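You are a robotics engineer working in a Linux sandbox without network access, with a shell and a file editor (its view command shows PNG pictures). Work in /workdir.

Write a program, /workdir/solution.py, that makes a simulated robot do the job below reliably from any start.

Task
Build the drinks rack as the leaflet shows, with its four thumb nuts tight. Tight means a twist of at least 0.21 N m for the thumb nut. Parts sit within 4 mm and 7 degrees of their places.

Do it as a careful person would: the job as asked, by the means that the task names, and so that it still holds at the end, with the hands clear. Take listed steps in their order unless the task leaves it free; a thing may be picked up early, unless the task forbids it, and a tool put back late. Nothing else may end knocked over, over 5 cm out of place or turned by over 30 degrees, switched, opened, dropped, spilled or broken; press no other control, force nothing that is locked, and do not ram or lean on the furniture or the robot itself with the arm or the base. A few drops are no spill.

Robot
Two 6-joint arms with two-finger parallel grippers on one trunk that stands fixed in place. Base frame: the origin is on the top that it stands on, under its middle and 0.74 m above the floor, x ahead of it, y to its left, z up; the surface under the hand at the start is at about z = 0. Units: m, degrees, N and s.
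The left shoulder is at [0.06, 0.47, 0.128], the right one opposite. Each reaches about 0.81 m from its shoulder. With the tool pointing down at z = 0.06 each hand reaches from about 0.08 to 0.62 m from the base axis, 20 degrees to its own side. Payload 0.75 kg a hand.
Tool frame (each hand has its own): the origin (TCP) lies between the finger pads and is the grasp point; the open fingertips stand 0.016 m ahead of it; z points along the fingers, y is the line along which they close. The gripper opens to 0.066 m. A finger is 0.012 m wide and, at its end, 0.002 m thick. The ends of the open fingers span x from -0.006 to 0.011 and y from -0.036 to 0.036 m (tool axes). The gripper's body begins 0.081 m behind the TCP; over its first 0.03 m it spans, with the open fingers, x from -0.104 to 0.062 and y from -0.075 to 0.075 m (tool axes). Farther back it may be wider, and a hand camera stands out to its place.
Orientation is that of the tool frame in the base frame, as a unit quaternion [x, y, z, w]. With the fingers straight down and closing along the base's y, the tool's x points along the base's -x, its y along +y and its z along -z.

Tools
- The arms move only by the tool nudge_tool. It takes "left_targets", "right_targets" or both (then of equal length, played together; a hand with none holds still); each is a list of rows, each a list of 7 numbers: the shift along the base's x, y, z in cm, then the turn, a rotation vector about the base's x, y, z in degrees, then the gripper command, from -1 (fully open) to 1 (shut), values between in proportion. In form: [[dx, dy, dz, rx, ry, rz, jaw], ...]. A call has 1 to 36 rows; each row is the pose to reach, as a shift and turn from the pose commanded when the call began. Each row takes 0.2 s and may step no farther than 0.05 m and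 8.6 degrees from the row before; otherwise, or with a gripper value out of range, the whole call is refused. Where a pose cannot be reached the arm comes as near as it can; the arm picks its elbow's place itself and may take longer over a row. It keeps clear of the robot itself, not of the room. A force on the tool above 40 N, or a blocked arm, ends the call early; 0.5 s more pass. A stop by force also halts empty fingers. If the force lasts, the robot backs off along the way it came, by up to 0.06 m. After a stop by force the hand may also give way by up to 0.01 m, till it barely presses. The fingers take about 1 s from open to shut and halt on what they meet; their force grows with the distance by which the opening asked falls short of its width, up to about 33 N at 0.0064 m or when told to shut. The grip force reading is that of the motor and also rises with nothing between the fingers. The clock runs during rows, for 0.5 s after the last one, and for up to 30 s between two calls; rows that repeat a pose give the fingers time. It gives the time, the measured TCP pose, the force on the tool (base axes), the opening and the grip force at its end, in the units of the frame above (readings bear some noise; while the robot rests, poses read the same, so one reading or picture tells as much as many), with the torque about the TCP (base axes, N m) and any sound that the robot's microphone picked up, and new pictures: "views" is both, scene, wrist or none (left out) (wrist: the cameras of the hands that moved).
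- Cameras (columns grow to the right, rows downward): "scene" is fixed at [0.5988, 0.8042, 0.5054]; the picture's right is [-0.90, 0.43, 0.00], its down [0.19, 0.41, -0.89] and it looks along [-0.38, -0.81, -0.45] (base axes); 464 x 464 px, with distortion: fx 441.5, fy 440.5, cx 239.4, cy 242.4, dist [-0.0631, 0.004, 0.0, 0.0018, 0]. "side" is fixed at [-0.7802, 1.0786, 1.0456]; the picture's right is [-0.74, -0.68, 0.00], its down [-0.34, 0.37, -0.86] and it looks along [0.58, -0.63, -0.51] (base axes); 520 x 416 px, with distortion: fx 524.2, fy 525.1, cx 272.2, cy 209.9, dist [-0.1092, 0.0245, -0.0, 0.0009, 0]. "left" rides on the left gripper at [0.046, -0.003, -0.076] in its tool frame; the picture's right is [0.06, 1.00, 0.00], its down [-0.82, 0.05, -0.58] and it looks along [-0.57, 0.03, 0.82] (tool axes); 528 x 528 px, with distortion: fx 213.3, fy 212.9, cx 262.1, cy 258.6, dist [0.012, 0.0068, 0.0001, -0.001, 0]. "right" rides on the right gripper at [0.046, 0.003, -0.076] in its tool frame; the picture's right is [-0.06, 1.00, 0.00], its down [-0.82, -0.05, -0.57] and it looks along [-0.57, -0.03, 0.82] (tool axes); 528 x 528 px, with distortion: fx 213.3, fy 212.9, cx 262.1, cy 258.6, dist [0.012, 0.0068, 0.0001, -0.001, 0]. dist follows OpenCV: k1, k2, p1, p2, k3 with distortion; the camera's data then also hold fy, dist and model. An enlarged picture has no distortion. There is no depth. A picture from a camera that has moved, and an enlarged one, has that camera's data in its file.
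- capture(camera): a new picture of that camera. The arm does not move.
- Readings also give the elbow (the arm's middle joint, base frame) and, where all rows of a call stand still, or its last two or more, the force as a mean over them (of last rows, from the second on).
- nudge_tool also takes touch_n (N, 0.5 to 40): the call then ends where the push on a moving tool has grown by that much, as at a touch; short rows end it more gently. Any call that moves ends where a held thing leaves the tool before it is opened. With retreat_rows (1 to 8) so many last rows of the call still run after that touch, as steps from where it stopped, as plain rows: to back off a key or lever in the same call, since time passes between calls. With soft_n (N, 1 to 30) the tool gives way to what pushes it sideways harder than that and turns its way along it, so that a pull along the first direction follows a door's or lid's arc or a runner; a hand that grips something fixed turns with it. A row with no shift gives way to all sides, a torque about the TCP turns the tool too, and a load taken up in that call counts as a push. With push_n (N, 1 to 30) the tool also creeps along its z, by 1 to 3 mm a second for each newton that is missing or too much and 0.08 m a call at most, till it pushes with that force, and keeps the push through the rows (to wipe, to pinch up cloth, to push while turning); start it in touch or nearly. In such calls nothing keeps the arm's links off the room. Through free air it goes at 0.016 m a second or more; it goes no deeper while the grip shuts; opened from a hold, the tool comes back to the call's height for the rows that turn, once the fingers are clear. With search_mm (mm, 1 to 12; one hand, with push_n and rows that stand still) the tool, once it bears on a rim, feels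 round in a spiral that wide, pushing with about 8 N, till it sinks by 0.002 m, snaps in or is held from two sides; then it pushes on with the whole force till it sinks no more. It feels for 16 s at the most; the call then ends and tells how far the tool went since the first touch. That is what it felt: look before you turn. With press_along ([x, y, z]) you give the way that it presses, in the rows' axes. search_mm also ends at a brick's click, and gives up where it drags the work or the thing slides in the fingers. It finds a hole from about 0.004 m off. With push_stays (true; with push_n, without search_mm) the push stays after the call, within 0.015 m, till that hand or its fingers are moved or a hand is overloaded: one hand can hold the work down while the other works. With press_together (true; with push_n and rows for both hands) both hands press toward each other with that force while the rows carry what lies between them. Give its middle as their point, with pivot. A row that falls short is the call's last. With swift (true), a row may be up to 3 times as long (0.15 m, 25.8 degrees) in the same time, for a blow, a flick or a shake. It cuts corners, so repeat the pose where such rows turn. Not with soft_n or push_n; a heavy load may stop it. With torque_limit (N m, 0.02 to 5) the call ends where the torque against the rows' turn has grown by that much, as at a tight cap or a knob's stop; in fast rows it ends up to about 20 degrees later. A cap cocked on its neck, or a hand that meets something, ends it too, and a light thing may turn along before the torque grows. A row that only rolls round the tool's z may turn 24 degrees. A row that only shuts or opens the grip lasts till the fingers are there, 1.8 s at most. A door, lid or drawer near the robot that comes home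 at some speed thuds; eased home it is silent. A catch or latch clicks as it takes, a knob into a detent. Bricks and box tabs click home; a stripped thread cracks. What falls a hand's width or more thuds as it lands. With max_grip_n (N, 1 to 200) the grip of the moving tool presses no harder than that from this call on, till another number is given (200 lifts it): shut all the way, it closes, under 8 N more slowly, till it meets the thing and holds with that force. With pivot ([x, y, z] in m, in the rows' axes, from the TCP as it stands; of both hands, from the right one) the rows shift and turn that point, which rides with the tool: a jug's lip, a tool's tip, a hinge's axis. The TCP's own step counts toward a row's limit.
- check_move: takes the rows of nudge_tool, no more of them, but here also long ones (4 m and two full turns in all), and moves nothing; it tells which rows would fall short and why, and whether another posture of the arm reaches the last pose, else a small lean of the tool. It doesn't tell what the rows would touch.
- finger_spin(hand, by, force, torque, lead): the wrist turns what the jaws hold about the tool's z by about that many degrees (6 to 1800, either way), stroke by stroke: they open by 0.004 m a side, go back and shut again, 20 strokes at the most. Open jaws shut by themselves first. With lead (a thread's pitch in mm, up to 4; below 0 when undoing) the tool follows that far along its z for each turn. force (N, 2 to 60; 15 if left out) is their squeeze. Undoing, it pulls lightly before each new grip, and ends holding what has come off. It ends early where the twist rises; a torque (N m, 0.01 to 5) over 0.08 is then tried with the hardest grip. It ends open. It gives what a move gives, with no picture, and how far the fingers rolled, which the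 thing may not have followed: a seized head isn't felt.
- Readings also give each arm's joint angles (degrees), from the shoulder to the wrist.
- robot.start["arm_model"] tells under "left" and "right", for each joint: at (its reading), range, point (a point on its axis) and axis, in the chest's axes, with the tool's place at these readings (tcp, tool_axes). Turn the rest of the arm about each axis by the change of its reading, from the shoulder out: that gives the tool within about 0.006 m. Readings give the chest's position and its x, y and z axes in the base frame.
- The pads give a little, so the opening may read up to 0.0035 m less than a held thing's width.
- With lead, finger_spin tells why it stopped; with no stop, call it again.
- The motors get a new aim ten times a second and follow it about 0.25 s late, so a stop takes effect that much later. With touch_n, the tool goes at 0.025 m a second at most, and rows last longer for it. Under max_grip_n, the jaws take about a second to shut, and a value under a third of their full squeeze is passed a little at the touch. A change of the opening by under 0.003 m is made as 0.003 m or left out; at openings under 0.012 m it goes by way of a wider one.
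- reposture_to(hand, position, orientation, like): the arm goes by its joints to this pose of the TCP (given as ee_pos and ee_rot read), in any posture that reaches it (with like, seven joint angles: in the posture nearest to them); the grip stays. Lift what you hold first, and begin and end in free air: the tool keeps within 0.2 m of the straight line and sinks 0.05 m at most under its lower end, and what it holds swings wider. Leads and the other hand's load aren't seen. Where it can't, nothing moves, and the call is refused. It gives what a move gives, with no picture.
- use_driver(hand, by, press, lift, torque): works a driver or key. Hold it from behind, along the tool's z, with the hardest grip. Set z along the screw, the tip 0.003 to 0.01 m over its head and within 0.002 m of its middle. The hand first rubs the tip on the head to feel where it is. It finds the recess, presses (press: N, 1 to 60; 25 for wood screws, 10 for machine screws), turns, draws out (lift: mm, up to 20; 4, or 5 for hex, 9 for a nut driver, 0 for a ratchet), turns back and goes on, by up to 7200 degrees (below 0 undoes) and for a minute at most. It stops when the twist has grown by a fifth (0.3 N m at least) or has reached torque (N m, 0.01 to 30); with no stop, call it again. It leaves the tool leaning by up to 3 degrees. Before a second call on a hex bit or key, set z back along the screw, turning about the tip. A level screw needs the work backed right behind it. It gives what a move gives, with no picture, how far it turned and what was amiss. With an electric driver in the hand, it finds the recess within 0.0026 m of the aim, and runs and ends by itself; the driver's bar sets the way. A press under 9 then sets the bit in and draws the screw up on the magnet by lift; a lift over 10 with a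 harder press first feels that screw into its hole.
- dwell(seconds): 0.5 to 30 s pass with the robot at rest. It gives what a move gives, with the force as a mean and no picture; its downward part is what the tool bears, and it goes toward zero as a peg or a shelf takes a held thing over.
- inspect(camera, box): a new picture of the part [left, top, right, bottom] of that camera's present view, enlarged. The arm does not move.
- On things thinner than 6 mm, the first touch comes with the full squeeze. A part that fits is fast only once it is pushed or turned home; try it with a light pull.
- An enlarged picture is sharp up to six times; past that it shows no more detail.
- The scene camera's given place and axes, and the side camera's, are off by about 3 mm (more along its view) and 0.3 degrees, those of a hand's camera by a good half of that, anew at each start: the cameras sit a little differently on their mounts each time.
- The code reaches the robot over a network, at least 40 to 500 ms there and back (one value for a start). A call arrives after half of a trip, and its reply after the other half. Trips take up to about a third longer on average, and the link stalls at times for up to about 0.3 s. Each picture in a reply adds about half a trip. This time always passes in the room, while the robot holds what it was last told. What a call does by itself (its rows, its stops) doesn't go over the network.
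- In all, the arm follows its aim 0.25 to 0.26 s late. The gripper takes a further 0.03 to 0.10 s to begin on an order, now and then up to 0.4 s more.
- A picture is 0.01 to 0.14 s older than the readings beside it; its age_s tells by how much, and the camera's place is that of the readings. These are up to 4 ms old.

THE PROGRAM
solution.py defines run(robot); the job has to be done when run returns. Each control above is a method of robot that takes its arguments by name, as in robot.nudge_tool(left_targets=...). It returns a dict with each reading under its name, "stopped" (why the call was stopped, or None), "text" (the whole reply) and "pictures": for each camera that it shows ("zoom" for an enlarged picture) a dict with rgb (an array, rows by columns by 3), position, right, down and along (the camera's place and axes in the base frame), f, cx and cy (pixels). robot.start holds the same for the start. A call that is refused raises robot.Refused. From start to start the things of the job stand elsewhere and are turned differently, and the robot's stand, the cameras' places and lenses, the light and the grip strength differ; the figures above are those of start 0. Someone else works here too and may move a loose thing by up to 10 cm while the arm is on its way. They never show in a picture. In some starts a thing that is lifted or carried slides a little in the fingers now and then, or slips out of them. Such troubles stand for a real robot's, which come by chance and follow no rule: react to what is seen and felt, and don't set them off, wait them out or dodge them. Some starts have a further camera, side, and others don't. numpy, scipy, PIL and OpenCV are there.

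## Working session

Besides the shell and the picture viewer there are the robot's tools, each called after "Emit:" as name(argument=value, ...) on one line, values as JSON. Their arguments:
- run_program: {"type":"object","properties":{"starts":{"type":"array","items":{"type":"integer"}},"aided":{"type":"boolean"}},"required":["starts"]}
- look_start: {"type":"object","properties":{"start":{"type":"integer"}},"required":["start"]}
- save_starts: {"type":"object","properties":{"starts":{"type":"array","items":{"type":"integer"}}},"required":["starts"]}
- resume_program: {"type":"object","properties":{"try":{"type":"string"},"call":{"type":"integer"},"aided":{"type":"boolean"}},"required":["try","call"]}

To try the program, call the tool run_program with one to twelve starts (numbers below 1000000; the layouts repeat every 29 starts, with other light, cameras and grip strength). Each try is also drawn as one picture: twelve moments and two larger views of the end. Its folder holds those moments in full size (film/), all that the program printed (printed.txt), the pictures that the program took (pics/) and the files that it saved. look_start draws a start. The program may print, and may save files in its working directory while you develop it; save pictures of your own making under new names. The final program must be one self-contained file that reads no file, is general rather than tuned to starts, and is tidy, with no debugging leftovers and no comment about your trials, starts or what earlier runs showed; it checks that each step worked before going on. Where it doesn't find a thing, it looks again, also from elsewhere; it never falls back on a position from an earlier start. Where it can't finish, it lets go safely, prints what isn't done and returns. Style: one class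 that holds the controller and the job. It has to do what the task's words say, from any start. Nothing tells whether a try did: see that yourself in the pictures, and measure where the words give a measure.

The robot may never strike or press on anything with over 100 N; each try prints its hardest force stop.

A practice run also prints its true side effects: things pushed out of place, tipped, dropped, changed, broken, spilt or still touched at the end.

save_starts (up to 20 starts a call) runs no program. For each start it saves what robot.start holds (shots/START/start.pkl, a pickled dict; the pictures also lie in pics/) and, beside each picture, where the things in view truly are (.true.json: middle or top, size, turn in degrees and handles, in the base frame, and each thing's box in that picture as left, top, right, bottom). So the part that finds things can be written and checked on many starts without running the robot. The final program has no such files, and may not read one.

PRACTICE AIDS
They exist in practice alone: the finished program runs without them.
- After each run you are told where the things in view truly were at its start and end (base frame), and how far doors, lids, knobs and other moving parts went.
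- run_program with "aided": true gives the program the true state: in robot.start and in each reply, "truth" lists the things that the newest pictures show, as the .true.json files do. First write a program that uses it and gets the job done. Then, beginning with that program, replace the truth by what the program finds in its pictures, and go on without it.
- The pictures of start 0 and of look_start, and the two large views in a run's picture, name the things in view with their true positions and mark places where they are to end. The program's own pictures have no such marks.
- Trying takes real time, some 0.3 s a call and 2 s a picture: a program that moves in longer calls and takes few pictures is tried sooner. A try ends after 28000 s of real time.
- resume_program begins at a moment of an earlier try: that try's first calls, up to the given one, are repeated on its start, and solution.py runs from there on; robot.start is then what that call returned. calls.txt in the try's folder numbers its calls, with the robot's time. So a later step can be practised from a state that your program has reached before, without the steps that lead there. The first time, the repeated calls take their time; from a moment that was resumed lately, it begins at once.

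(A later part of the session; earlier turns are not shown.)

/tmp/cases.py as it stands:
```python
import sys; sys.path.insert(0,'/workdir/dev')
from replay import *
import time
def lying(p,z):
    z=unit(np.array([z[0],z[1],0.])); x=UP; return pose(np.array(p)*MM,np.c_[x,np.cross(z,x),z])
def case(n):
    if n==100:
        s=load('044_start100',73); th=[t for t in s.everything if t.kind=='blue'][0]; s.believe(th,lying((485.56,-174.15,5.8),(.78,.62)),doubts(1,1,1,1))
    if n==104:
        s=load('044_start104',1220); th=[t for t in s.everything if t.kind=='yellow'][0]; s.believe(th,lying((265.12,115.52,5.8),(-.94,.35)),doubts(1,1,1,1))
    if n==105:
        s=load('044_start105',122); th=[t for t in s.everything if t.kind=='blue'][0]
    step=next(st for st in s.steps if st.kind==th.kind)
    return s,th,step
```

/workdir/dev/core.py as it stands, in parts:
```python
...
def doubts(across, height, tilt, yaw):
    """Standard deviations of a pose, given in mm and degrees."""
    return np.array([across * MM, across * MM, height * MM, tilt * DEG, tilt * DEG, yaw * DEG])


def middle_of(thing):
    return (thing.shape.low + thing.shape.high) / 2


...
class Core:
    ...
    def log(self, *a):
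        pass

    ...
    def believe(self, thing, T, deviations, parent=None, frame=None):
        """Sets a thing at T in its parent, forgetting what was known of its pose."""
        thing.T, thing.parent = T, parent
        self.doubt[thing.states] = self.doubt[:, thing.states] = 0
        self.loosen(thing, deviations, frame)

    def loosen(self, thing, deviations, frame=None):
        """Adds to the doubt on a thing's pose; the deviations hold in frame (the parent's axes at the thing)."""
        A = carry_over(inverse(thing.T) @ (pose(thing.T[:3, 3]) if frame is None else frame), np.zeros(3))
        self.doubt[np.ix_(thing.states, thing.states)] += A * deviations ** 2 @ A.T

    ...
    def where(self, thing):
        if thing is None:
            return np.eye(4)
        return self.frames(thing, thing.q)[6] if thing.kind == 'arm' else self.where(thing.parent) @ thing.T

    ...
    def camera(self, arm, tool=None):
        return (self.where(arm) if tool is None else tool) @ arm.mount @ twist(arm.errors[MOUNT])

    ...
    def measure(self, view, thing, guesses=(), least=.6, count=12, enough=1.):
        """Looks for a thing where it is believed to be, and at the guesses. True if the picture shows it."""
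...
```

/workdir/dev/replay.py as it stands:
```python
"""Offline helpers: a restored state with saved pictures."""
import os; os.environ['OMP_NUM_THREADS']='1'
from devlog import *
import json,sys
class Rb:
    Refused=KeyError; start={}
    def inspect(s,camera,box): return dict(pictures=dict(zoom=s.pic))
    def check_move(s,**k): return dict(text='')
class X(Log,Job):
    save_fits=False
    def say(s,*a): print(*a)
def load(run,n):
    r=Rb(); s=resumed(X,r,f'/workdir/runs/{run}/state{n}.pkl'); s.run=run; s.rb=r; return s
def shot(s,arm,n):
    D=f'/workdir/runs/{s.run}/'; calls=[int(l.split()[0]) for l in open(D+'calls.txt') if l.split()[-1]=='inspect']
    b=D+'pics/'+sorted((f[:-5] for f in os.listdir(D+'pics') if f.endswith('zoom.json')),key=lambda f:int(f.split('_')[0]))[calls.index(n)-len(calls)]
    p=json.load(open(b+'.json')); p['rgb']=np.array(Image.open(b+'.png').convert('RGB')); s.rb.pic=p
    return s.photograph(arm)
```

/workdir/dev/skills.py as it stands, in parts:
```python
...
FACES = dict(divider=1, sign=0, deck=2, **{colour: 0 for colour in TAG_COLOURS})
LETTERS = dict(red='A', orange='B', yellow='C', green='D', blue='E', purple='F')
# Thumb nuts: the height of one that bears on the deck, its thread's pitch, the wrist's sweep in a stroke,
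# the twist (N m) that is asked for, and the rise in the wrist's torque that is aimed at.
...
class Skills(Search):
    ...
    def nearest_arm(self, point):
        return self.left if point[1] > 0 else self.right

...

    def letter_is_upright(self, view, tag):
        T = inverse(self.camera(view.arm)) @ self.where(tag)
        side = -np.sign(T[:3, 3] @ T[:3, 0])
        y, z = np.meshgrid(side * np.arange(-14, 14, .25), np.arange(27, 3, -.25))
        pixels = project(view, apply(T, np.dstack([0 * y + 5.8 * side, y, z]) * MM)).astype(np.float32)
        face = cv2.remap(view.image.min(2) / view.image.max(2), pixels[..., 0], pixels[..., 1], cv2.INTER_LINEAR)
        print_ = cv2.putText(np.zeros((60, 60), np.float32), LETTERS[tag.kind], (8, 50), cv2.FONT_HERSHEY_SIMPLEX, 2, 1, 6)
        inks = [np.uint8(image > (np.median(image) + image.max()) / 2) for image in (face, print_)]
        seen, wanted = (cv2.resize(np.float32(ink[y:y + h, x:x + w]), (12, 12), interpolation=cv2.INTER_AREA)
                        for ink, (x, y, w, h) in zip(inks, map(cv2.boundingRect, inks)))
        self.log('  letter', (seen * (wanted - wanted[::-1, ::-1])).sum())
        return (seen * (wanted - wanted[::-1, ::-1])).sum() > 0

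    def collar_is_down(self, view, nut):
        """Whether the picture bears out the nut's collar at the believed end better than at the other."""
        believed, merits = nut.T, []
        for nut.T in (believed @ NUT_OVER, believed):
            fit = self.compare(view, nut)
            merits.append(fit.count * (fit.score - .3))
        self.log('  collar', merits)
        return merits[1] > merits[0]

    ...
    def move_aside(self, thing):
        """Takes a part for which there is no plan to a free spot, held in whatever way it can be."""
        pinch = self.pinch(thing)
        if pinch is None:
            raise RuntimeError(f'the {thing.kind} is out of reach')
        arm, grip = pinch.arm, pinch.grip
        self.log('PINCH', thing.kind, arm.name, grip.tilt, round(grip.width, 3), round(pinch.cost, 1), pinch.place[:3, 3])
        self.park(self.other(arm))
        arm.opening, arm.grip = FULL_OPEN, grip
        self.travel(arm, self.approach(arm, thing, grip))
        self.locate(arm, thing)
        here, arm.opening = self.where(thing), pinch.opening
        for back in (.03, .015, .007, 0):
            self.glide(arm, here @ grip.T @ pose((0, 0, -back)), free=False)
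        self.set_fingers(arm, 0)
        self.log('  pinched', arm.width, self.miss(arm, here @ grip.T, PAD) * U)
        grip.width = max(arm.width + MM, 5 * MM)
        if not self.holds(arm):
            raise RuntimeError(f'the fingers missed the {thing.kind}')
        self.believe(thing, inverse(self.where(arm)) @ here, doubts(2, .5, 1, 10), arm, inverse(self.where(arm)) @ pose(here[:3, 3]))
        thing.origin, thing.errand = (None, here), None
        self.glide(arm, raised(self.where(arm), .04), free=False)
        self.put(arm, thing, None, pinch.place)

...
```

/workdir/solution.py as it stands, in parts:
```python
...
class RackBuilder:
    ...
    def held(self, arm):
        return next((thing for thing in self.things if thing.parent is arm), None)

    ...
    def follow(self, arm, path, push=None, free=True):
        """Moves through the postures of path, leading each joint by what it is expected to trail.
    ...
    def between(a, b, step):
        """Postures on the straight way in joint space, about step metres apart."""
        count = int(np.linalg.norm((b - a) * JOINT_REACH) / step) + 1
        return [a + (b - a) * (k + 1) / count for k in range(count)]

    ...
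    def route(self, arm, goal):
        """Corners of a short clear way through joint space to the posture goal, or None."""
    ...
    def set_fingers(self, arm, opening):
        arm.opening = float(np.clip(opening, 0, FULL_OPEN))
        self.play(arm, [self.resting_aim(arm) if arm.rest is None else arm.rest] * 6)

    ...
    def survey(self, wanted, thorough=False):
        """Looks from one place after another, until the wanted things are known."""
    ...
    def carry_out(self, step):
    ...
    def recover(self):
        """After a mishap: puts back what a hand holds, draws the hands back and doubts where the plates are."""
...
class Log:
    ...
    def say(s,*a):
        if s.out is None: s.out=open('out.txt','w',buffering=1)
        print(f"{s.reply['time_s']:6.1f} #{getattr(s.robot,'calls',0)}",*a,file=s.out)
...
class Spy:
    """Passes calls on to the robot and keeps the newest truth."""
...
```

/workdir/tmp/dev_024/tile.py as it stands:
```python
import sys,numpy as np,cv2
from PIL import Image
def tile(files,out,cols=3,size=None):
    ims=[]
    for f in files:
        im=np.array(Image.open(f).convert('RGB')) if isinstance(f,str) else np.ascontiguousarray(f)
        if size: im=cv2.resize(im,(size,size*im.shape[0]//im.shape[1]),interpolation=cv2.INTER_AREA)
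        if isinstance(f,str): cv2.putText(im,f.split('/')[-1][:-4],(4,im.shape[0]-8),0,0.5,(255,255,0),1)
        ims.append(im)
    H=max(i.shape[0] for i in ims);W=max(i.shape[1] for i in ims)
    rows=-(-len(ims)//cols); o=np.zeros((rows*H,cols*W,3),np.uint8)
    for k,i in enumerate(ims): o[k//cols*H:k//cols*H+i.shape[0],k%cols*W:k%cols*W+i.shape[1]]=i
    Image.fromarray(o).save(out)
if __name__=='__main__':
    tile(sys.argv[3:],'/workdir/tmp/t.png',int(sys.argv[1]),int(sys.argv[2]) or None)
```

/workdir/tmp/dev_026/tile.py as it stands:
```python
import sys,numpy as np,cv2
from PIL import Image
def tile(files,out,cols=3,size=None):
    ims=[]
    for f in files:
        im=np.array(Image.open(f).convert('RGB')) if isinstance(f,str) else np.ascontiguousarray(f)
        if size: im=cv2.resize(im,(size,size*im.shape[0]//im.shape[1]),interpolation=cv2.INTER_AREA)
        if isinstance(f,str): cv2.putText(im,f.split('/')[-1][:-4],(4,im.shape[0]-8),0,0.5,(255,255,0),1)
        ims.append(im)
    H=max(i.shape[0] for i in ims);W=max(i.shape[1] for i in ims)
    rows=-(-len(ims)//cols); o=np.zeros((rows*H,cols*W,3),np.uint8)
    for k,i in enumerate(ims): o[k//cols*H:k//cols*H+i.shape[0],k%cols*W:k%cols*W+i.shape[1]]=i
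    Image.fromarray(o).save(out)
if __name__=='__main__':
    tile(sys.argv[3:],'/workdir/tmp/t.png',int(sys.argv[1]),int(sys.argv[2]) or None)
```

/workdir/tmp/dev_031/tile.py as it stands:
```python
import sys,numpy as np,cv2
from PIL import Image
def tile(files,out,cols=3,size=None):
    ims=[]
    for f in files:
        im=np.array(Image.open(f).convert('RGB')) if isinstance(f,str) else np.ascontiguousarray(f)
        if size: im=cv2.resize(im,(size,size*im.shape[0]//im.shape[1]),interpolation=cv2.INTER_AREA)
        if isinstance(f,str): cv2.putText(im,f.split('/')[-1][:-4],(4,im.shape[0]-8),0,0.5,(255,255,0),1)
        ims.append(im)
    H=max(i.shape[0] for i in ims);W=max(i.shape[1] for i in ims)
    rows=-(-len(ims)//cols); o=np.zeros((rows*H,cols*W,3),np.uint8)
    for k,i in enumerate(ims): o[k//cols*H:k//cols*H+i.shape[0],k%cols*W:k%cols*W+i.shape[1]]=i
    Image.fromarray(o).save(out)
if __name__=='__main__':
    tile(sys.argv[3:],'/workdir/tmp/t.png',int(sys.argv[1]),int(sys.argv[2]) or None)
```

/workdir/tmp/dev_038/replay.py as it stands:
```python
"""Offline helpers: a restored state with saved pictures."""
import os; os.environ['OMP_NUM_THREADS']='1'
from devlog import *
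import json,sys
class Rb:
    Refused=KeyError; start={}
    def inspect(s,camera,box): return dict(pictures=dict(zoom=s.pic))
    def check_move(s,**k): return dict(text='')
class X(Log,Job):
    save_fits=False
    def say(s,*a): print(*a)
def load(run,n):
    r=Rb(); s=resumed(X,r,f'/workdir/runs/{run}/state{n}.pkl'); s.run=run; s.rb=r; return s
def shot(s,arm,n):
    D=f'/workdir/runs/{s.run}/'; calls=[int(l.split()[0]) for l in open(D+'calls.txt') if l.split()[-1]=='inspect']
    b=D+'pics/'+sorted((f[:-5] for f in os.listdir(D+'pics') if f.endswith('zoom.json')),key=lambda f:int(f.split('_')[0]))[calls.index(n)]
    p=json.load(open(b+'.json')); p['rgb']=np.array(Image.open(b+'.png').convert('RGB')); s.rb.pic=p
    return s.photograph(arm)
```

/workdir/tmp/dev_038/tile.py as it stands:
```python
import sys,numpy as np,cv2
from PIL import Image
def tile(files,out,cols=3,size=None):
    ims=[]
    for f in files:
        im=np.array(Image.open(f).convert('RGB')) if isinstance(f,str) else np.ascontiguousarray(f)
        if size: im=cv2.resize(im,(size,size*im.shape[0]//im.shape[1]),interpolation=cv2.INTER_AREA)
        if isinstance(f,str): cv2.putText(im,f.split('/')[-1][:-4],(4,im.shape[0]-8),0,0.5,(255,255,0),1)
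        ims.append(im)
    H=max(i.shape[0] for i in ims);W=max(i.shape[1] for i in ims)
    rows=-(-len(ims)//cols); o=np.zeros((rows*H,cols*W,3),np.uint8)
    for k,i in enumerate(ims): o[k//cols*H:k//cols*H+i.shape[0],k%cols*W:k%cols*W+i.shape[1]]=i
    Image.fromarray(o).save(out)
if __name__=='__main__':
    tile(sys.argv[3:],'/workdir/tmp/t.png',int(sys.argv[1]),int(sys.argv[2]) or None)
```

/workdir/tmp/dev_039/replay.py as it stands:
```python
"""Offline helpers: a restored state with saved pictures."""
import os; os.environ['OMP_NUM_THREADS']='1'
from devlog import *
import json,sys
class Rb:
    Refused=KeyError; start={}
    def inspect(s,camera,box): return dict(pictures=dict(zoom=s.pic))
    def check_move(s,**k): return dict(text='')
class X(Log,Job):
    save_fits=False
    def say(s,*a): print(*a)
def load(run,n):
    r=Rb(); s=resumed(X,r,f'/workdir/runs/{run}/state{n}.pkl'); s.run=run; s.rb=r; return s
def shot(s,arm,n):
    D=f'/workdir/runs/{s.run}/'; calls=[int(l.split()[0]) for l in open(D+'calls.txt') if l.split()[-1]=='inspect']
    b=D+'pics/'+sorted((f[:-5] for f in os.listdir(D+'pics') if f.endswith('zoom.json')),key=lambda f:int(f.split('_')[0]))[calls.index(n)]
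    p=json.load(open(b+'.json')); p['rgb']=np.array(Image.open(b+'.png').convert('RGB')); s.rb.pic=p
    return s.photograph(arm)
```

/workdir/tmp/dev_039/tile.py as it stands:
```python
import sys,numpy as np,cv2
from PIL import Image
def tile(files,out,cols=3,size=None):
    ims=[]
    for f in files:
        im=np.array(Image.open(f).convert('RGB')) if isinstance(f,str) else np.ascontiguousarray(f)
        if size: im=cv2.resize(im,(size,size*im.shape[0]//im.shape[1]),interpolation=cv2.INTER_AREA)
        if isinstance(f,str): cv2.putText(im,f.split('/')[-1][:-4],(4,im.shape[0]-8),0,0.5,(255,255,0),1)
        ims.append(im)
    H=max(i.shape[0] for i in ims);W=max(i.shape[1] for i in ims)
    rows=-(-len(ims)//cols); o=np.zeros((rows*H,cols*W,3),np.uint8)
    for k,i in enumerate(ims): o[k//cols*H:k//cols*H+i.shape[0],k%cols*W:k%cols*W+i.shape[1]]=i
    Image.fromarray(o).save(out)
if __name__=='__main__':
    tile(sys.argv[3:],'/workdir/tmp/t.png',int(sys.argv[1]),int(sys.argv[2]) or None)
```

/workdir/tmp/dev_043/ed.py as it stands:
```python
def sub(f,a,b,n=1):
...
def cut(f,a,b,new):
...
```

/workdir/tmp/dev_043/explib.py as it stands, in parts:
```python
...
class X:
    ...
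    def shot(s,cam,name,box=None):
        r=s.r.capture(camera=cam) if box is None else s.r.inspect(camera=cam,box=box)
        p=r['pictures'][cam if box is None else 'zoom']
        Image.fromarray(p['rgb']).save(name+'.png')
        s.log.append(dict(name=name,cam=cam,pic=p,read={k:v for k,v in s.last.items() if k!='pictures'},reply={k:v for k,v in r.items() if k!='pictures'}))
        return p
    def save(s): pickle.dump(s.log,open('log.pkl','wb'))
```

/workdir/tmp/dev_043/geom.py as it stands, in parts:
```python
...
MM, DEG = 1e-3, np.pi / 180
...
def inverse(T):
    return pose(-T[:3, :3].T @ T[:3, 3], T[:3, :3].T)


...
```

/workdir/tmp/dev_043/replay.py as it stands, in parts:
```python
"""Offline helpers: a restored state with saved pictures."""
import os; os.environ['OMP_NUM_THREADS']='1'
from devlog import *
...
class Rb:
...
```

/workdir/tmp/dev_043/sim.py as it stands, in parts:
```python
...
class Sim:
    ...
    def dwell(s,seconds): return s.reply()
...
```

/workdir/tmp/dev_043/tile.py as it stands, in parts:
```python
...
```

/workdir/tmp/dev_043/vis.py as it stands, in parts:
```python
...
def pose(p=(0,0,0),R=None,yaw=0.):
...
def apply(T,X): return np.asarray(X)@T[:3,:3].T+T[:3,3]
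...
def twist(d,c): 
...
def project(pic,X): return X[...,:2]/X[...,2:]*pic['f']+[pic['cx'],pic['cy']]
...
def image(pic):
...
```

View /workdir/tmp/t.png

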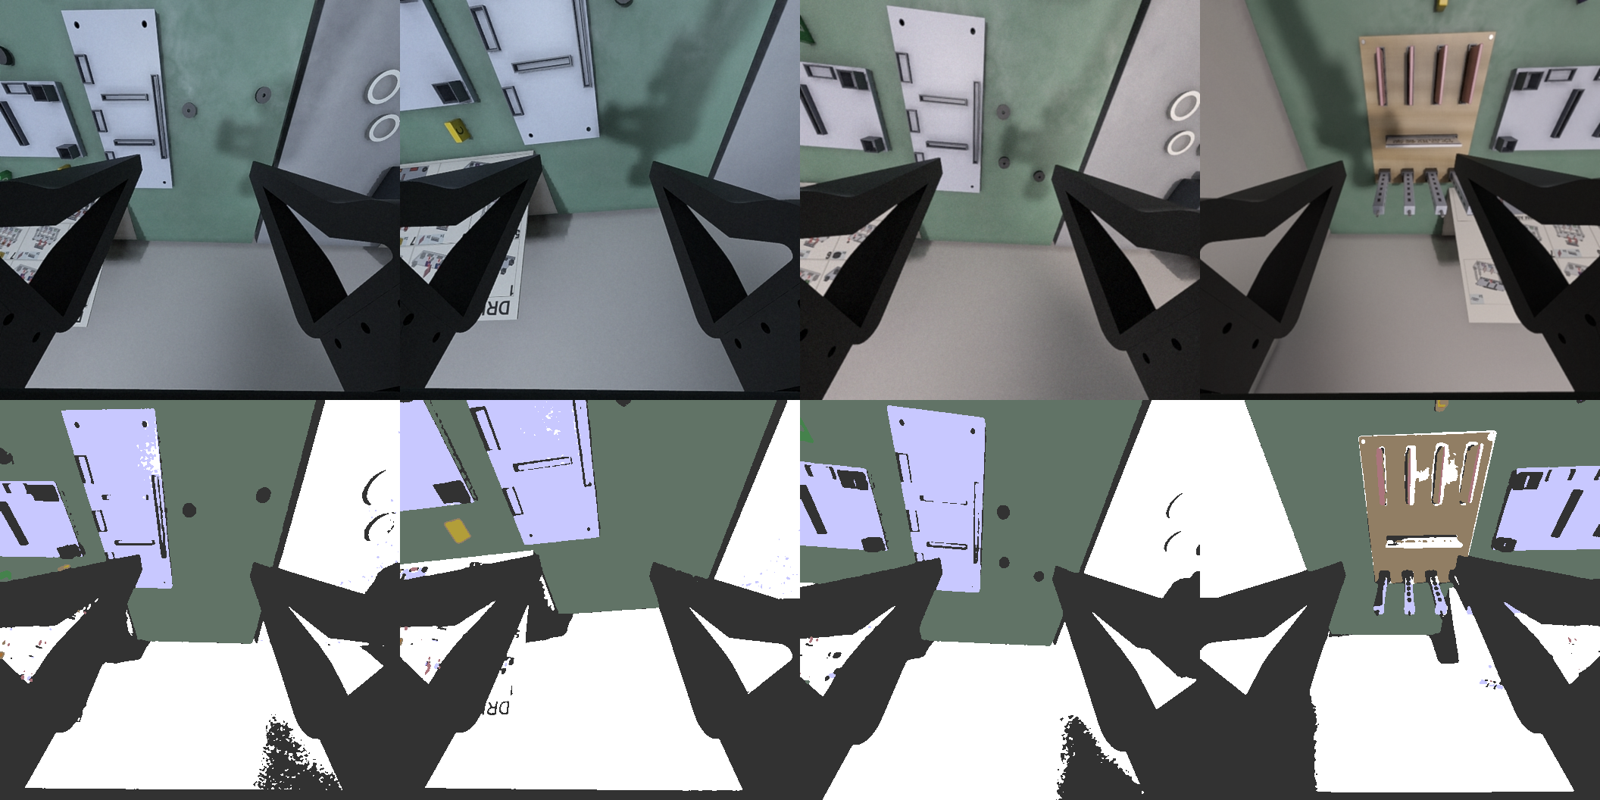

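```bash
cd /workdir/dev; cat > /tmp/letter.py <<'EOF'
import sys; sys.path.insert(0,'/tmp')
from cases import *
ims=[]
for n,call in ((100,105),(104,1255)):
    s,th,step=case(n)
    arm=s.nearest_arm(s.where(th)[:3,3])
    v=shot(s,arm,call)
    s.loosen(th,doubts(3,1,2,4)); print(s.measure(v,th,least=.45))
    print(n,s.letter_is_upright(v,th))
    T=inverse(s.camera(arm))@s.where(th); side=-np.sign(T[:3,3]@T[:3,0])
    y, z = np.meshgrid(side * np.arange(-14, 14, .25), np.arange(27, 3, -.25))
    px=project(v, apply(T, np.dstack([0 * y + 5.8 * side, y, z]) * MM)).astype(np.float32)
    face=cv2.remap(v.image.min(2)/v.image.max(2),px[...,0],px[...,1],cv2.INTER_LINEAR)
    rgb=cv2.remap(v.rgb,px[...,0],px[...,1],cv2.INTER_LINEAR)
    ink=np.uint8(face>(np.median(face)+face.max())/2)*255
    ims.append(np.c_[rgb.transpose(2,0,1),np.stack([np.uint8(face*255)]*3),np.stack([ink]*3)].transpose(1,2,0))
    th.T=th.T@twist(np.r_[0,0,0,np.pi,0,0],middle_of(th)); print(' flipped',s.letter_is_upright(v,th))
Image.fromarray(np.concatenate(ims,0)).resize((1008,576)).save('/workdir/tmp/t.png')
EOF
python3 /tmp/letter.py
```

```text
  pic35 right blue score 0.83 n 160 surprise 0.7 [-0.15 -0.94  0.28  0.89  0.04  0.16] 
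True
  letter 20.603489
100 True
  letter -20.946346
 flipped False
  pic269 left yellow score 0.95 n 110 surprise 1.7 [-0.17  0.69 -1.51 -0.8  -2.47 -1.51] 
True
  letter 11.683811
104 True
  letter -11.683811
 flipped False
```

View /workdir/tmp/t.png

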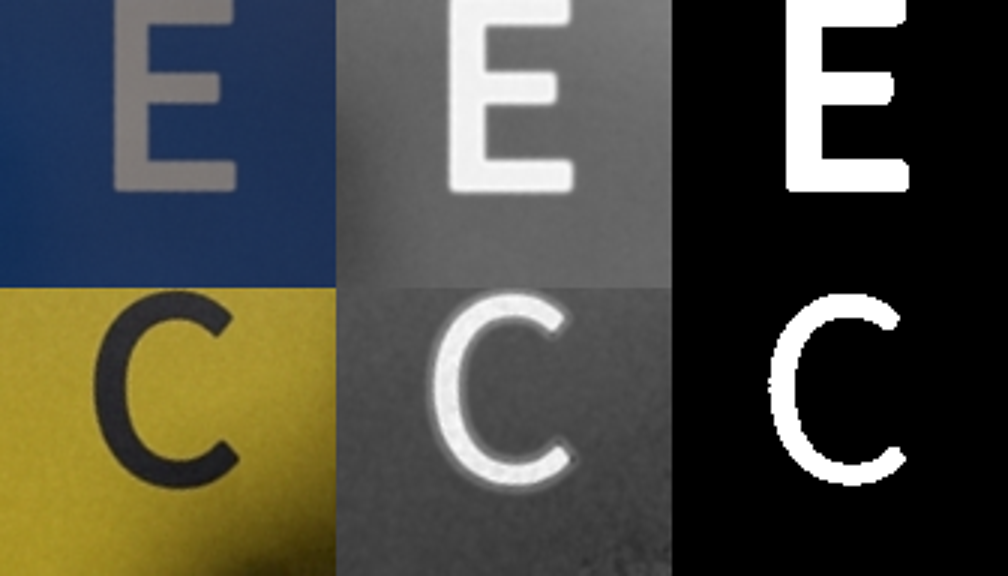

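```bash
cd /workdir/dev; cat ed.py; cat > /tmp/e1.py <<'EOF'
import sys; sys.path.insert(0,'/workdir/dev')
from ed import *
cut('skills.py',"    def letter_is_upright(self, view, tag):","    def collar_is_down",'''    def letter_is_upright(self, view, tag):
        """Whether the letter, which is printed toward a tag's top, shows at the believed end."""
        T = inverse(self.camera(view.arm)) @ self.where(tag)
        y, z = np.meshgrid(np.arange(-12, 12, .25), np.arange(4, 26.1, .25))
        points = apply(T, np.dstack([0 * y - 5.8 * np.sign(T[:3, 3] @ T[:3, 0]), y, z]) * MM)
        pixels = project(view, points).astype(np.float32)
        pale = cv2.remap(view.image.min(2) / view.image.max(2), pixels[..., 0], pixels[..., 1], cv2.INTER_LINEAR)
        self.log('  letter', z[pale >= (np.median(pale) + pale.max()) / 2].mean() - z.mean())
        return z[pale >= (np.median(pale) + pale.max()) / 2].mean() > z.mean()

''')
sub('skills.py',"LETTERS = dict(red='A', orange='B', yellow='C', green='D', blue='E', purple='F')\n","")
sub('skills.py',"""        self.believe(thing, inverse(self.where(arm)) @ here, doubts(2, .5, 1, 10), arm, inverse(self.where(arm)) @ pose(here[:3, 3]))
""","""        to_tool = inverse(self.where(arm))
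        self.believe(thing, to_tool @ here, doubts(2, .5, 1, 10), arm, to_tool @ pose(here[:3, 3]))
""")
EOF
python3 /tmp/e1.py; python3 /tmp/letter.py; cat /workdir/runs/044_start104/calls.txt | sed -n '1215,1262p'
```

```text
def sub(f,a,b,n=1):
    f=__import__('os').path.join('/workdir/dev',f); s=open(f).read(); assert s.count(a)>=1,(f,a); open(f,'w').write(s.replace(a,b) if n==0 else s.replace(a,b,n))
def cut(f,a,b,new):
    f=__import__('os').path.join('/workdir/dev',f); s=open(f).read(); i=s.index(a); j=s.index(b,i) if b else len(s); open(f,'w').write(s[:i]+new+s[j:])
  pic35 right blue score 0.83 n 160 surprise 0.7 [-0.15 -0.94  0.28  0.89  0.04  0.16] 
True
  letter 3.13813025210084
100 True
  letter -3.13813025210084
 flipped False
  pic269 left yellow score 0.95 n 110 surprise 1.7 [-0.17  0.69 -1.51 -0.8  -2.47 -1.51] 
True
  letter 3.532
104 True
  letter -3.532
 flipped False
1215 2296.5 s inspect
1216 2297.6 s inspect
1217 2299.9 s nudge_tool
1218 2301.5 s nudge_tool
1219 2303.0 s nudge_tool
1220 2303.4 s inspect
1221 2309.6 s nudge_tool
1222 2313.6 s nudge_tool
1223 2313.9 s inspect
1224 2316.3 s nudge_tool
1225 2316.7 s inspect
1226 2318.2 s nudge_tool
1227 2319.3 s nudge_tool
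1228 2320.5 s nudge_tool
1229 2321.9 s nudge_tool
1230 2323.1 s nudge_tool
1231 2324.2 s nudge_tool
1232 2325.6 s nudge_tool
1233 2326.7 s nudge_tool
1234 2328.7 s nudge_tool
1235 2330.0 s nudge_tool
1236 2331.6 s nudge_tool
1237 2331.9 s inspect
1238 2335.9 s nudge_tool
1239 2337.8 s dwell
1240 2340.1 s nudge_tool
1241 2341.8 s nudge_tool
1242 2343.3 s nudge_tool
1243 2344.7 s reposture_to
1244 2349.8 s nudge_tool
1245 2350.2 s inspect
1246 2356.5 s nudge_tool
1247 2362.7 s nudge_tool
1248 2363.1 s inspect
1249 2370.3 s nudge_tool
1250 2375.0 s nudge_tool
1251 2375.4 s inspect
1252 2376.8 s inspect
1253 2382.2 s nudge_tool
1254 2386.8 s nudge_tool
1255 2387.1 s inspect
1256 2398.7 s nudge_tool
```

```bash
cd /workdir; cat dev/slides.py; cat dev/brief.sh; grep -h "slipped out" runs/0[2-4]*/out.txt | sed 's/.*TROUBLE//' | sort | uniq -c; python3 dev/slides.py 2>&1 | tail -40
```

```text
import re,sys,glob,numpy as np
for d in sys.argv[1:]:
    ev=[];kind=None;n=0;carry=0
    for l in open(d+'/out.txt'):
        m=re.match(r'\s*([\d.]+) #(\d+)\s+(.*)',l)
        if not m: continue
        t=float(m[1]); r=m[3]
        if r.startswith('PLAN'): kind=r.split()[1]; tilt=r.split()[4]
        if r.startswith('gripped'): t0=t; last=np.zeros(6); n+=1; k=0
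        if r.startswith('in hand [') and r.count('[')==1:
            v=np.array(re.search(r'\[([^\]]*)\]',r)[1].split(),float); k+=1
            if np.linalg.norm((v-last)[:3])>5: ev.append(f'{kind}#{n} t={t0:.0f}+{t-t0:.0f} look{k} {np.round((v-last)[[0,2,4]],0)}')
            last=v
        if 'left the tool' in r: ev.append(f'{kind}#{n} t={t0:.0f}+{t-t0:.0f} OUT')
    print(d,n,'grips:','; '.join(ev))
#!/bin/bash
grep -E "PLAN|GONE|placed|REPLY|Error|TROUBLE|SCREW|in hand False" $1/out.txt | grep -v "None \['[a-z]* joints allow[^']*'\]$" | cut -c1-${2:-170}
      2     raise RuntimeError(f'the {thing.kind} slipped out of the fingers')
      1   94.4 #58 the nut slipped out of the fingers
      1  106.0 #61 the nut slipped out of the fingers
      1  141.2 #81 the green slipped out of the fingers
      1  the blue slipped out of the fingers
     12  the deck slipped out of the fingers
      3  the nut slipped out of the fingers
      1  the yellow slipped out of the fingers
      1 RuntimeError: the deck slipped out of the fingers
      1 RuntimeError: the nut slipped out of the fingers
```

```bash
cd /workdir; python3 dev/slides.py runs/044* runs/03[0-9]* runs/02[5-9]* 2>&1 | cut -c1-330 | grep -v " [0-4] grips: $"
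```

```text
runs/044_start100 2 grips: blue#2 t=160+6 OUT
runs/044_start101 23 grips: 
runs/044_start102 22 grips: 
runs/044_start103 13 grips: 
runs/044_start104 22 grips: divider#18 t=2068+24 look1 [ 4.  5. -1.]; yellow#22 t=2329+7 OUT
runs/044_start106 11 grips: 
runs/044_start107 22 grips: 
runs/030_start0 18 grips: deck#11 t=544+5 OUT; nut#18 t=1488+8 OUT
runs/030_start11 26 grips: 
runs/030_start16 13 grips: post#10 t=512+3 look1 [-1. 13.  0.]
runs/030_start2 24 grips: 
runs/030_start22 22 grips: 
runs/030_start5 23 grips: divider#4 t=203+19 look1 [0. 5. 0.]; divider#5 t=270+15 look1 [-1. 10.  0.]
runs/030_start6 22 grips: 
runs/030_start9 24 grips: blue#2 t=142+3 look1 [-2. -7. -0.]
runs/034_start16 23 grips: 
runs/034_start6 22 grips: sign#18 t=2314+30 look3 [1. 6. 1.]
Traceback (most recent call last):
  File "/workdir/dev/slides.py", line 4, in <module>
    for l in open(d+'/out.txt'):
             ~~~~^^^^^^^^^^^^^^
FileNotFoundError: [Errno 2] No such file or directory: 'runs/038_start6/out.txt'
```

```bash
cd /workdir; cat > /tmp/chaos.py <<'EOF'

class C(X):
    """Lets go of chosen parts on their way, to practise the recoveries."""
    doom=(); now=None
    def travel(s,arm,q,corners=None):
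        th=s.held(arm)
        if th is not None and s.now in s.doom and q is not None:
            s.doom=[d for d in s.doom if d!=s.now]
            way=corners or s.route(arm,q); path=[arm.q]
            for c in way: path+=s.between(path[-1],c,.028)
            f=s.dice.uniform(0,1)**1.5; k=int(f*len(path))
            if k: s.follow(arm,path[1:k+1])
            at=s.where(th)[:3,3]; s.say('DROPPING',th.kind,round(f,2),at*1000)
            try: s.set_fingers(arm,arm.width+.012)
            finally:
                s.robot.dwell(seconds=1); s.peek(at*[1,1,.3],f'drop{s.robot.calls}',90); s.save()
        super().travel(arm,q,corners)
    def upto(s,n,most=8,only=None):
        while (k:=next((k for k,st in enumerate(s.steps[:n]) if not st.done),None)) is not None:
            st=s.steps[k]; s.now=k; st.tries+=1
            if st.tries>most:
                s.say('FAILED STEP',k,st.kind); s.save()
                for o in s.steps:
                    if o.kind==st.kind and o.parent is st.parent: o.done=True
                continue
            try: s.carry_out(st)
            except s.troubles as e: s.say('TROUBLE',e); s.recover()
            if st.done: s.caution=0; s.say('STEP DONE',k,st.kind,st.tries); s.save()
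def chaos(robot,doom,n):
    s=C(Spy(robot)); s.doom=doom; s.dice=np.random.default_rng(int(abs(robot.start['left_ee_pos'][0]*1e4+robot.start['right_ee_pos'][1]*1e6)))
    try:
        try: s.survey(s.everything,thorough=True)
        except s.troubles as e: s.say('TROUBLE',e); s.recover()
        s.upto(n)
    except Exception: s.say(traceback.format_exc()); s.save()
EOF
cat /tmp/chaos.py > /tmp/tail.py; cat >> /tmp/tail.py <<'EOF'
def run(robot): chaos(robot,[1,3,6],7)
EOF
python3 dev/build.py debug /tmp/tail.py; python3 -c "import ast;ast.parse(open('solution.py').read())"
```

```text
(no output)
```

Emit:
run_program(starts=[1,3,4,7,8,10], aided=true)

```text
start 1: the program ran to its end; ended at 863 s after 477 calls; force stops 0; side effects: none; picture: runs/045_start1/film.png
truly, at the start (base frame, m): upper deck middle [0.354, 0.259, 0.015], turned -2.0 degrees; rack post middle [0.495, -0.253, 0.091], turned -90.0 degrees; bay divider middle [0.295, -0.262, 0.033], turned -90.0 degrees; rack post middle [0.495, -0.311, 0.091], turned -90.0 degrees; bay divider middle [0.295, -0.314, 0.033], turned -90.0 degrees; rack post middle [0.495, -0.369, 0.091], turned -90.0 degrees; bay divider middle [0.295, -0.366, 0.033], turned -90.0 degrees; rack post middle [0.495, -0.427, 0.091], turned -90.0 degrees; bay divider middle [0.295, -0.418, 0.033], turned -90.0 degrees; red bay tag middle [0.499, -0.127, 0.015], turned 140.0 degrees; orange bay tag middle [0.476, 0.129, 0.015], turned 36.0 degrees; yellow bay tag middle [0.213, -0.037, 0.015], turned -84.0 degrees; green bay tag middle [0.471, 0.075, 0.015], turned 52.0 degrees; blue bay tag middle [0.126, 0.002, 0.015], turned 57.0 degrees; purple bay tag middle [0.239, -0.12, 0.015], turned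 140.0 degrees; drinks sign middle [0.405, -0.34, 0.038], turned -90.0 degrees
truly, at the end (base frame, m): upper deck middle [0.354, 0.259, 0.015], turned -2.0 degrees; rack post middle [0.304, 0.13, 0.101], turned -91.0 degrees; bay divider middle [0.295, -0.262, 0.033], turned -90.0 degrees; rack post middle [0.416, 0.13, 0.101], turned 90.0 degrees; bay divider middle [0.362, -0.058, 0.043], turned -90.0 degrees; rack post middle [0.489, 0.055, 0.01], turned -20.0 degrees; bay divider middle [0.362, 0.028, 0.043], turned 90.0 degrees; rack post middle [0.495, -0.427, 0.091], turned -90.0 degrees; bay divider middle [0.295, -0.417, 0.033], turned -90.0 degrees; red bay tag middle [0.114, 0.003, 0.015], turned -90.0 degrees; orange bay tag middle [0.144, -0.056, 0.015], turned -89.0 degrees; yellow bay tag middle [0.213, -0.037, 0.015], turned -84.0 degrees; green bay tag middle [0.297, 0.072, 0.033], turned 90.0 degrees; blue bay tag middle [0.297, -0.015, 0.033], turned -90.0 degrees; purple bay tag middle [0.297, -0.101, 0.033], turned 90.0 degrees; drinks sign middle [0.405, -0.34, 0.038], turned -90.0 degrees

start 3: the program ran to its end; ended at 847 s after 442 calls; force stops 0; side effects: none; picture: runs/045_start3/film.png
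truly, at the start (base frame, m): upper deck middle [0.304, 0.227, 0.015], turned -4.0 degrees; rack post middle [0.445, -0.303, 0.091], turned -90.0 degrees; bay divider middle [0.245, -0.312, 0.033], turned -90.0 degrees; rack post middle [0.445, -0.361, 0.091], turned -90.0 degrees; bay divider middle [0.245, -0.364, 0.033], turned -90.0 degrees; rack post middle [0.445, -0.419, 0.091], turned -90.0 degrees; bay divider middle [0.245, -0.416, 0.033], turned -90.0 degrees; rack post middle [0.445, -0.477, 0.091], turned -90.0 degrees; bay divider middle [0.245, -0.468, 0.033], turned -90.0 degrees; red bay tag middle [0.447, -0.065, 0.015], turned 143.0 degrees; orange bay tag middle [0.137, -0.15, 0.015], turned -175.0 degrees; yellow bay tag middle [0.322, 0.353, 0.015], turned -46.0 degrees; green bay tag middle [0.141, 0.044, 0.015], turned -127.0 degrees; blue bay tag middle [0.431, -0.173, 0.015], turned -177.0 degrees; purple bay tag middle [0.114, -0.203, 0.015], turned -31.0 degrees; drinks sign middle [0.355, -0.39, 0.038], turned -90.0 degrees
truly, at the end (base frame, m): upper deck middle [0.304, 0.227, 0.015], turned -4.0 degrees; rack post middle [0.254, 0.08, 0.101], turned -90.0 degrees; bay divider middle [0.245, -0.312, 0.033], turned -90.0 degrees; rack post middle [0.445, -0.361, 0.091], turned -90.0 degrees; bay divider middle [0.245, -0.364, 0.033], turned -90.0 degrees; rack post middle [0.448, 0.005, 0.01], turned -23.0 degrees; bay divider middle [0.312, -0.108, 0.043], turned -90.0 degrees; rack post middle [0.366, 0.08, 0.101], turned 0.0 degrees; bay divider middle [0.312, -0.022, 0.043], turned -90.0 degrees; red bay tag middle [0.105, -0.001, 0.015], turned -90.0 degrees; orange bay tag middle [0.137, -0.15, 0.015], turned -175.0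 degrees; yellow bay tag middle [0.322, 0.353, 0.015], turned -46.0 degrees; green bay tag middle [0.247, 0.021, 0.033], turned -90.0 degrees; blue bay tag middle [0.247, -0.065, 0.033], turned 90.0 degrees; purple bay tag middle [0.247, -0.151, 0.033], turned -90.0 degrees; drinks sign middle [0.355, -0.39, 0.038], turned -90.0 degrees

start 4: the program ran to its end; ended at 1505 s after 760 calls; force stops 0; side effects: none; picture: runs/045_start4/film.png
truly, at the start (base frame, m): upper deck middle [0.353, 0.272, 0.015], turned -4.0 degrees; rack post middle [0.495, -0.253, 0.091], turned -90.0 degrees; bay divider middle [0.295, -0.262, 0.033], turned -90.0 degrees; rack post middle [0.495, -0.311, 0.091], turned -90.0 degrees; bay divider middle [0.295, -0.314, 0.033], turned -90.0 degrees; rack post middle [0.495, -0.369, 0.091], turned -90.0 degrees; bay divider middle [0.295, -0.366, 0.033], turned -90.0 degrees; rack post middle [0.495, -0.427, 0.091], turned -90.0 degrees; bay divider middle [0.295, -0.418, 0.033], turned -90.0 degrees; red bay tag middle [0.133, -0.203, 0.015], turned -81.0 degrees; orange bay tag middle [0.22, -0.144, 0.015], turned 162.0 degrees; yellow bay tag middle [0.179, -0.031, 0.015], turned 132.0 degrees; green bay tag middle [0.289, 0.4, 0.015], turned -67.0 degrees; blue bay tag middle [0.479, -0.178, 0.015], turned -22.0 degrees; purple bay tag middle [0.243, 0.006, 0.015], turned 82.0 degrees; drinks sign middle [0.405, -0.34, 0.038], turned -90.0 degrees
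truly, at the end (base frame, m): upper deck middle [0.353, 0.272, 0.015], turned -4.0 degrees; rack post middle [0.492, -0.209, 0.083], turned -87.0 degrees; bay divider middle [0.295, -0.262, 0.033], turned -90.0 degrees; rack post middle [0.416, 0.13, 0.101], turned 90.0 degrees; bay divider middle [0.295, -0.314, 0.033], turned -90.0 degrees; rack post middle [0.495, -0.369, 0.091], turned -90.0 degrees; bay divider middle [0.295, -0.372, 0.032], turned -90.0 degrees; rack post middle [0.304, 0.13, 0.101], turned -90.0 degrees; bay divider middle [0.271, -0.345, 0.02], turned -90.0 degrees; red bay tag middle [0.133, -0.203, 0.015], turned -81.0 degrees; orange bay tag middle [0.22, -0.144, 0.015], turned 162.0 degrees; yellow bay tag middle [0.179, -0.031, 0.015], turned 132.0 degrees; green bay tag middle [0.297, 0.071, 0.033], turned -90.0 degrees; blue bay tag middle [0.297, -0.015, 0.033], turned -90.0 degrees; purple bay tag middle [0.297, -0.101, 0.033], turned 90.0 degrees; drinks sign middle [0.413, -0.34, 0.037], turned -90.0 degrees

start 7: the program ran to its end; ended at 662 s after 372 calls; force stops 0; side effects: none; picture: runs/045_start7/film.png
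truly, at the start (base frame, m): upper deck middle [0.409, 0.297, 0.015], turned -1.0 degrees; rack post middle [0.495, -0.253, 0.091], turned -90.0 degrees; bay divider middle [0.295, -0.262, 0.033], turned -90.0 degrees; rack post middle [0.495, -0.311, 0.091], turned -90.0 degrees; bay divider middle [0.295, -0.314, 0.033], turned -90.0 degrees; rack post middle [0.495, -0.369, 0.091], turned -90.0 degrees; bay divider middle [0.295, -0.366, 0.033], turned -90.0 degrees; rack post middle [0.495, -0.427, 0.091], turned -90.0 degrees; bay divider middle [0.295, -0.418, 0.033], turned -90.0 degrees; red bay tag middle [0.242, 0.032, 0.015], turned 108.0 degrees; orange bay tag middle [0.193, 0.094, 0.015], turned -21.0 degrees; yellow bay tag middle [0.327, -0.206, 0.015], turned 152.0 degrees; green bay tag middle [0.16, 0.287, 0.015], turned 147.0 degrees; blue bay tag middle [0.178, -0.176, 0.015], turned -40.0 degrees; purple bay tag middle [0.119, -0.327, 0.015], turned 87.0 degrees; drinks sign middle [0.405, -0.34, 0.038], turned -90.0 degrees
truly, at the end (base frame, m): upper deck middle [0.409, 0.297, 0.015], turned -1.0 degrees; rack post middle [0.304, 0.13, 0.101], turned -90.0 degrees; bay divider middle [0.295, -0.262, 0.033], turned -90.0 degrees; rack post middle [0.416, 0.13, 0.101], turned 90.0 degrees; bay divider middle [0.362, -0.057, 0.043], turned -90.0 degrees; rack post middle [0.447, -0.063, 0.026], turned -180.0 degrees; bay divider middle [0.362, 0.029, 0.043], turned 90.0 degrees; rack post middle [0.495, -0.427, 0.091], turned -90.0 degrees; bay divider middle [0.489, -0.094, 0.003], turned 29.0 degrees; red bay tag middle [0.242, 0.032, 0.015], turned 108.0 degrees; orange bay tag middle [0.193, 0.094, 0.015], turned -21.0 degrees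; yellow bay tag middle [0.327, -0.206, 0.015], turned 152.0 degrees; green bay tag middle [0.297, 0.071, 0.033], turned 90.0 degrees; blue bay tag middle [0.297, -0.015, 0.033], turned -90.0 degrees; purple bay tag middle [0.297, -0.1, 0.033], turned 90.0 degrees; drinks sign middle [0.405, -0.34, 0.038], turned -90.0 degrees

start 8: the program ran to its end; ended at 3228 s after 1393 calls; force stops 0; side effects: none; picture: runs/045_start8/film.png
truly, at the start (base frame, m): upper deck middle [0.37, 0.292, 0.015], turned 1.0 degrees; rack post middle [0.495, -0.253, 0.091], turned -90.0 degrees; bay divider middle [0.295, -0.262, 0.033], turned -90.0 degrees; rack post middle [0.495, -0.311, 0.091], turned -90.0 degrees; bay divider middle [0.295, -0.314, 0.033], turned -90.0 degrees; rack post middle [0.495, -0.369, 0.091], turned -90.0 degrees; bay divider middle [0.295, -0.366, 0.033], turned -90.0 degrees; rack post middle [0.495, -0.427, 0.091], turned -90.0 degrees; bay divider middle [0.295, -0.418, 0.033], turned -90.0 degrees; red bay tag middle [0.132, -0.097, 0.015], turned 118.0 degrees; orange bay tag middle [0.171, -0.043, 0.015], turned -118.0 degrees; yellow bay tag middle [0.234, 0.104, 0.015], turned -52.0 degrees; green bay tag middle [0.201, 0.434, 0.015], turned 31.0 degrees; blue bay tag middle [0.223, -0.124, 0.015], turned 162.0 degrees; purple bay tag middle [0.233, -0.038, 0.015], turned 121.0 degrees; drinks sign middle [0.405, -0.34, 0.038], turned -90.0 degrees
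truly, at the end (base frame, m): upper deck middle [0.37, 0.292, 0.015], turned 1.0 degrees; rack post middle [0.416, 0.13, 0.101], turned 0.0 degrees; bay divider middle [0.295, -0.262, 0.033], turned -90.0 degrees; rack post middle [0.376, -0.014, 0.056], turned -42.0 degrees; bay divider middle [0.362, -0.06, 0.043], turned -90.0 degrees; rack post middle [0.495, -0.369, 0.091], turned -90.0 degrees; bay divider middle [0.362, 0.029, 0.043], turned 90.0 degrees; rack post middle [0.495, -0.427, 0.091], turned -90.0 degrees; bay divider middle [0.294, -0.412, 0.032], turned -90.0 degrees; red bay tag middle [0.132, -0.097, 0.015], turned 118.0 degrees; orange bay tag middle [0.171, -0.043, 0.015], turned -118.0 degrees; yellow bay tag middle [0.234, 0.104, 0.015], turned -52.0 degrees; green bay tag middle [0.297, 0.071, 0.033], turned -90.0 degrees; blue bay tag middle [0.297, -0.015, 0.033], turned -90.0 degrees; purple bay tag middle [0.297, -0.101, 0.033], turned 90.0 degrees; drinks sign middle [0.405, -0.34, 0.038], turned -90.0 degrees

start 10: the program ran to its end; ended at 2391 s after 977 calls; force stops 0; side effects: none; picture: runs/045_start10/film.png
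truly, at the start (base frame, m): upper deck middle [0.407, 0.307, 0.015], turned -3.0 degrees; rack post middle [0.495, -0.253, 0.091], turned -90.0 degrees; bay divider middle [0.295, -0.262, 0.033], turned -90.0 degrees; rack post middle [0.495, -0.311, 0.091], turned -90.0 degrees; bay divider middle [0.295, -0.314, 0.033], turned -90.0 degrees; rack post middle [0.495, -0.369, 0.091], turned -90.0 degrees; bay divider middle [0.295, -0.366, 0.033], turned -90.0 degrees; rack post middle [0.495, -0.427, 0.091], turned -90.0 degrees; bay divider middle [0.295, -0.418, 0.033], turned -90.0 degrees; red bay tag middle [0.042, 0.147, 0.015], turned -38.0 degrees; orange bay tag middle [0.147, -0.269, 0.015], turned 58.0 degrees; yellow bay tag middle [0.477, 0.149, 0.015], turned -104.0 degrees; green bay tag middle [0.16, 0.094, 0.015], turned 83.0 degrees; blue bay tag middle [0.112, -0.062, 0.015], turned -41.0 degrees; purple bay tag middle [0.194, -0.223, 0.015], turned 161.0 degrees; drinks sign middle [0.405, -0.34, 0.038], turned -90.0 degrees
truly, at the end (base frame, m): upper deck middle [0.407, 0.307, 0.015], turned -3.0 degrees; rack post middle [0.416, 0.13, 0.101], turned 0.0 degrees; bay divider middle [0.295, -0.262, 0.033], turned -90.0 degrees; rack post middle [0.495, -0.311, 0.091], turned -90.0 degrees; bay divider middle [0.362, -0.058, 0.043], turned -90.0 degrees; rack post middle [0.408, -0.109, 0.028], turned -52.0 degrees; bay divider middle [0.362, 0.028, 0.043], turned 90.0 degrees; rack post middle [0.495, -0.427, 0.091], turned -90.0 degrees; bay divider middle [0.294, -0.418, 0.033], turned -90.0 degrees; red bay tag middle [0.042, 0.147, 0.015], turned -38.0 degrees; orange bay tag middle [0.147, -0.269, 0.015], turned 58.0 degrees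; yellow bay tag middle [0.107, 0.0, 0.015], turned -91.0 degrees; green bay tag middle [0.297, 0.071, 0.033], turned 90.0 degrees; blue bay tag middle [0.297, -0.015, 0.033], turned -90.0 degrees; purple bay tag middle [0.297, -0.101, 0.033], turned -89.0 degrees; drinks sign middle [0.405, -0.34, 0.038], turned -90.0 degrees
```

```bash
cd /workdir; cat > dev/tr.sh <<'EOF'
#!/bin/bash
for d in "$@"; do echo "== $d"; grep -E "DROPPING|TROUBLE|FAILED|PINCH|pinched|Error|GONE|ASTRAY|STEP DONE.* [2-9]$|STEP DONE.* 1[0-9]$" $d/out.txt | cut -c1-130 | awk '{k=$0; sub(/^ *[0-9.]+ #[0-9]+ /,"",k); if(k==p){c++}else{if(c)print "      x" c+1; print; c=0}; p=k} END{if(c)print "      x" c+1}' | grep -v "slipped out" ; done
EOF
chmod +x dev/tr.sh; dev/tr.sh runs/045*
```

```text
== runs/045_start1
 155.7 #89 DROPPING blue 0.74 [245.56 -12.39  63.86]
 279.9 #163 STEP DONE 1 blue 3
 348.1 #208 DROPPING divider 0.02 [ 290.35 -420.36   44.3 ]
 556.9 #316 STEP DONE 3 divider 2
 794.8 #438 DROPPING post 0.75 [442.51 -31.93 148.19]
 862.1 #477 STEP DONE 6 post 2
== runs/045_start10
 137.3 #88 DROPPING blue 0.63 [235.47 -38.39  46.6 ]
 199.2 #128 STEP DONE 1 blue 2
 255.7 #166 DROPPING divider 0.06 [ 303.12 -414.09   68.05]
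 440.7 #264 STEP DONE 3 divider 2
 616.7 #369 DROPPING post 0.71 [457.42 -45.02 155.39]
 895.3 #463 TROUBLE not found: post
      x7
2390.6 #977 FAILED STEP 6 post
== runs/045_start3
 182.6 #99 DROPPING blue 0.73 [297.07 -88.61  68.17]
 197.3 #107 PINCH blue right 0 0.03 1.1 [ 0.12 -0.    0.01]
 211.9 #114   pinched 0.029 [-2.33  0.19 -0.42 -0.19  0.22 -0.04]
 384.7 #201 STEP DONE 1 blue 4
 463.7 #244 DROPPING divider 0.69 [ 379.77 -186.48   96.84]
 506.1 #262 TROUBLE the divider is not where it was
 575.7 #304 STEP DONE 3 divider 3
 752.2 #398 DROPPING post 0.66 [409.79 -79.37 108.01]
 846.3 #442 STEP DONE 6 post 2
== runs/045_start4
  57.3 #36 GONE yellow 0.704
 148.2 #93 DROPPING blue 0.57 [390.3  -84.92  67.35]
 275.7 #172 STEP DONE 1 blue 3
 330.6 #210 DROPPING divider 0.29 [ 378.17 -318.86  107.73]
 346.9 #220 TROUBLE the divider is not where it was
 494.6 #288 TROUBLE not found: divider
      x6
1323.8 #654 FAILED STEP 3 divider
1407.9 #706 DROPPING post 0.08 [ 486.21 -223.6    60.76]
1504.9 #760 STEP DONE 6 post 2
== runs/045_start7
 168.1 #96 DROPPING blue 0.14 [ 194.53 -137.91   41.31]
 230.7 #135 STEP DONE 1 blue 2
 305.5 #177 DROPPING divider 0.8 [405.52 -52.52  85.8 ]
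 395.8 #232 STEP DONE 3 divider 2
 577.3 #334 DROPPING post 0.76 [430.66  -4.04 138.63]
 661.6 #372 STEP DONE 6 post 2
== runs/045_start8
 165.9 #97 DROPPING blue 0.63 [280.46 -61.12  49.55]
 308.0 #184 STEP DONE 1 blue 3
 369.8 #226 DROPPING divider 0.07 [ 303.   -417.9    68.63]
 533.6 #298 TROUBLE not found: divider
      x6
1569.2 #757 STEP DONE 3 divider 8
1735.0 #859 DROPPING post 0.72 [429.28   0.39  97.51]
1948.8 #936 TROUBLE not found: post
      x7
3227.2 #1393 FAILED STEP 6 post
```

```bash
cd /workdir; ls runs/045*/drop*; python3 dev/tile.py 4 400 runs/045_start10/drop3*.png runs/045_start8/drop2*.png runs/045_start8/drop8*.png runs/045_start4/drop2*.png runs/045_start4/drop7*.png runs/045_start7/drop1[0-9][0-9].png runs/045_start7/drop3*.png runs/045_start3/drop2*.png
```

```text
runs/045_start1/drop210.png
runs/045_start1/drop440.png
runs/045_start1/drop91.png
runs/045_start10/drop168.png
runs/045_start10/drop371.png
runs/045_start10/drop90.png
runs/045_start3/drop101.png
runs/045_start3/drop246.png
runs/045_start3/drop400.png
runs/045_start4/drop212.png
runs/045_start4/drop708.png
runs/045_start4/drop95.png
runs/045_start7/drop179.png
runs/045_start7/drop336.png
runs/045_start7/drop98.png
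runs/045_start8/drop228.png
runs/045_start8/drop861.png
runs/045_start8/drop99.png
```

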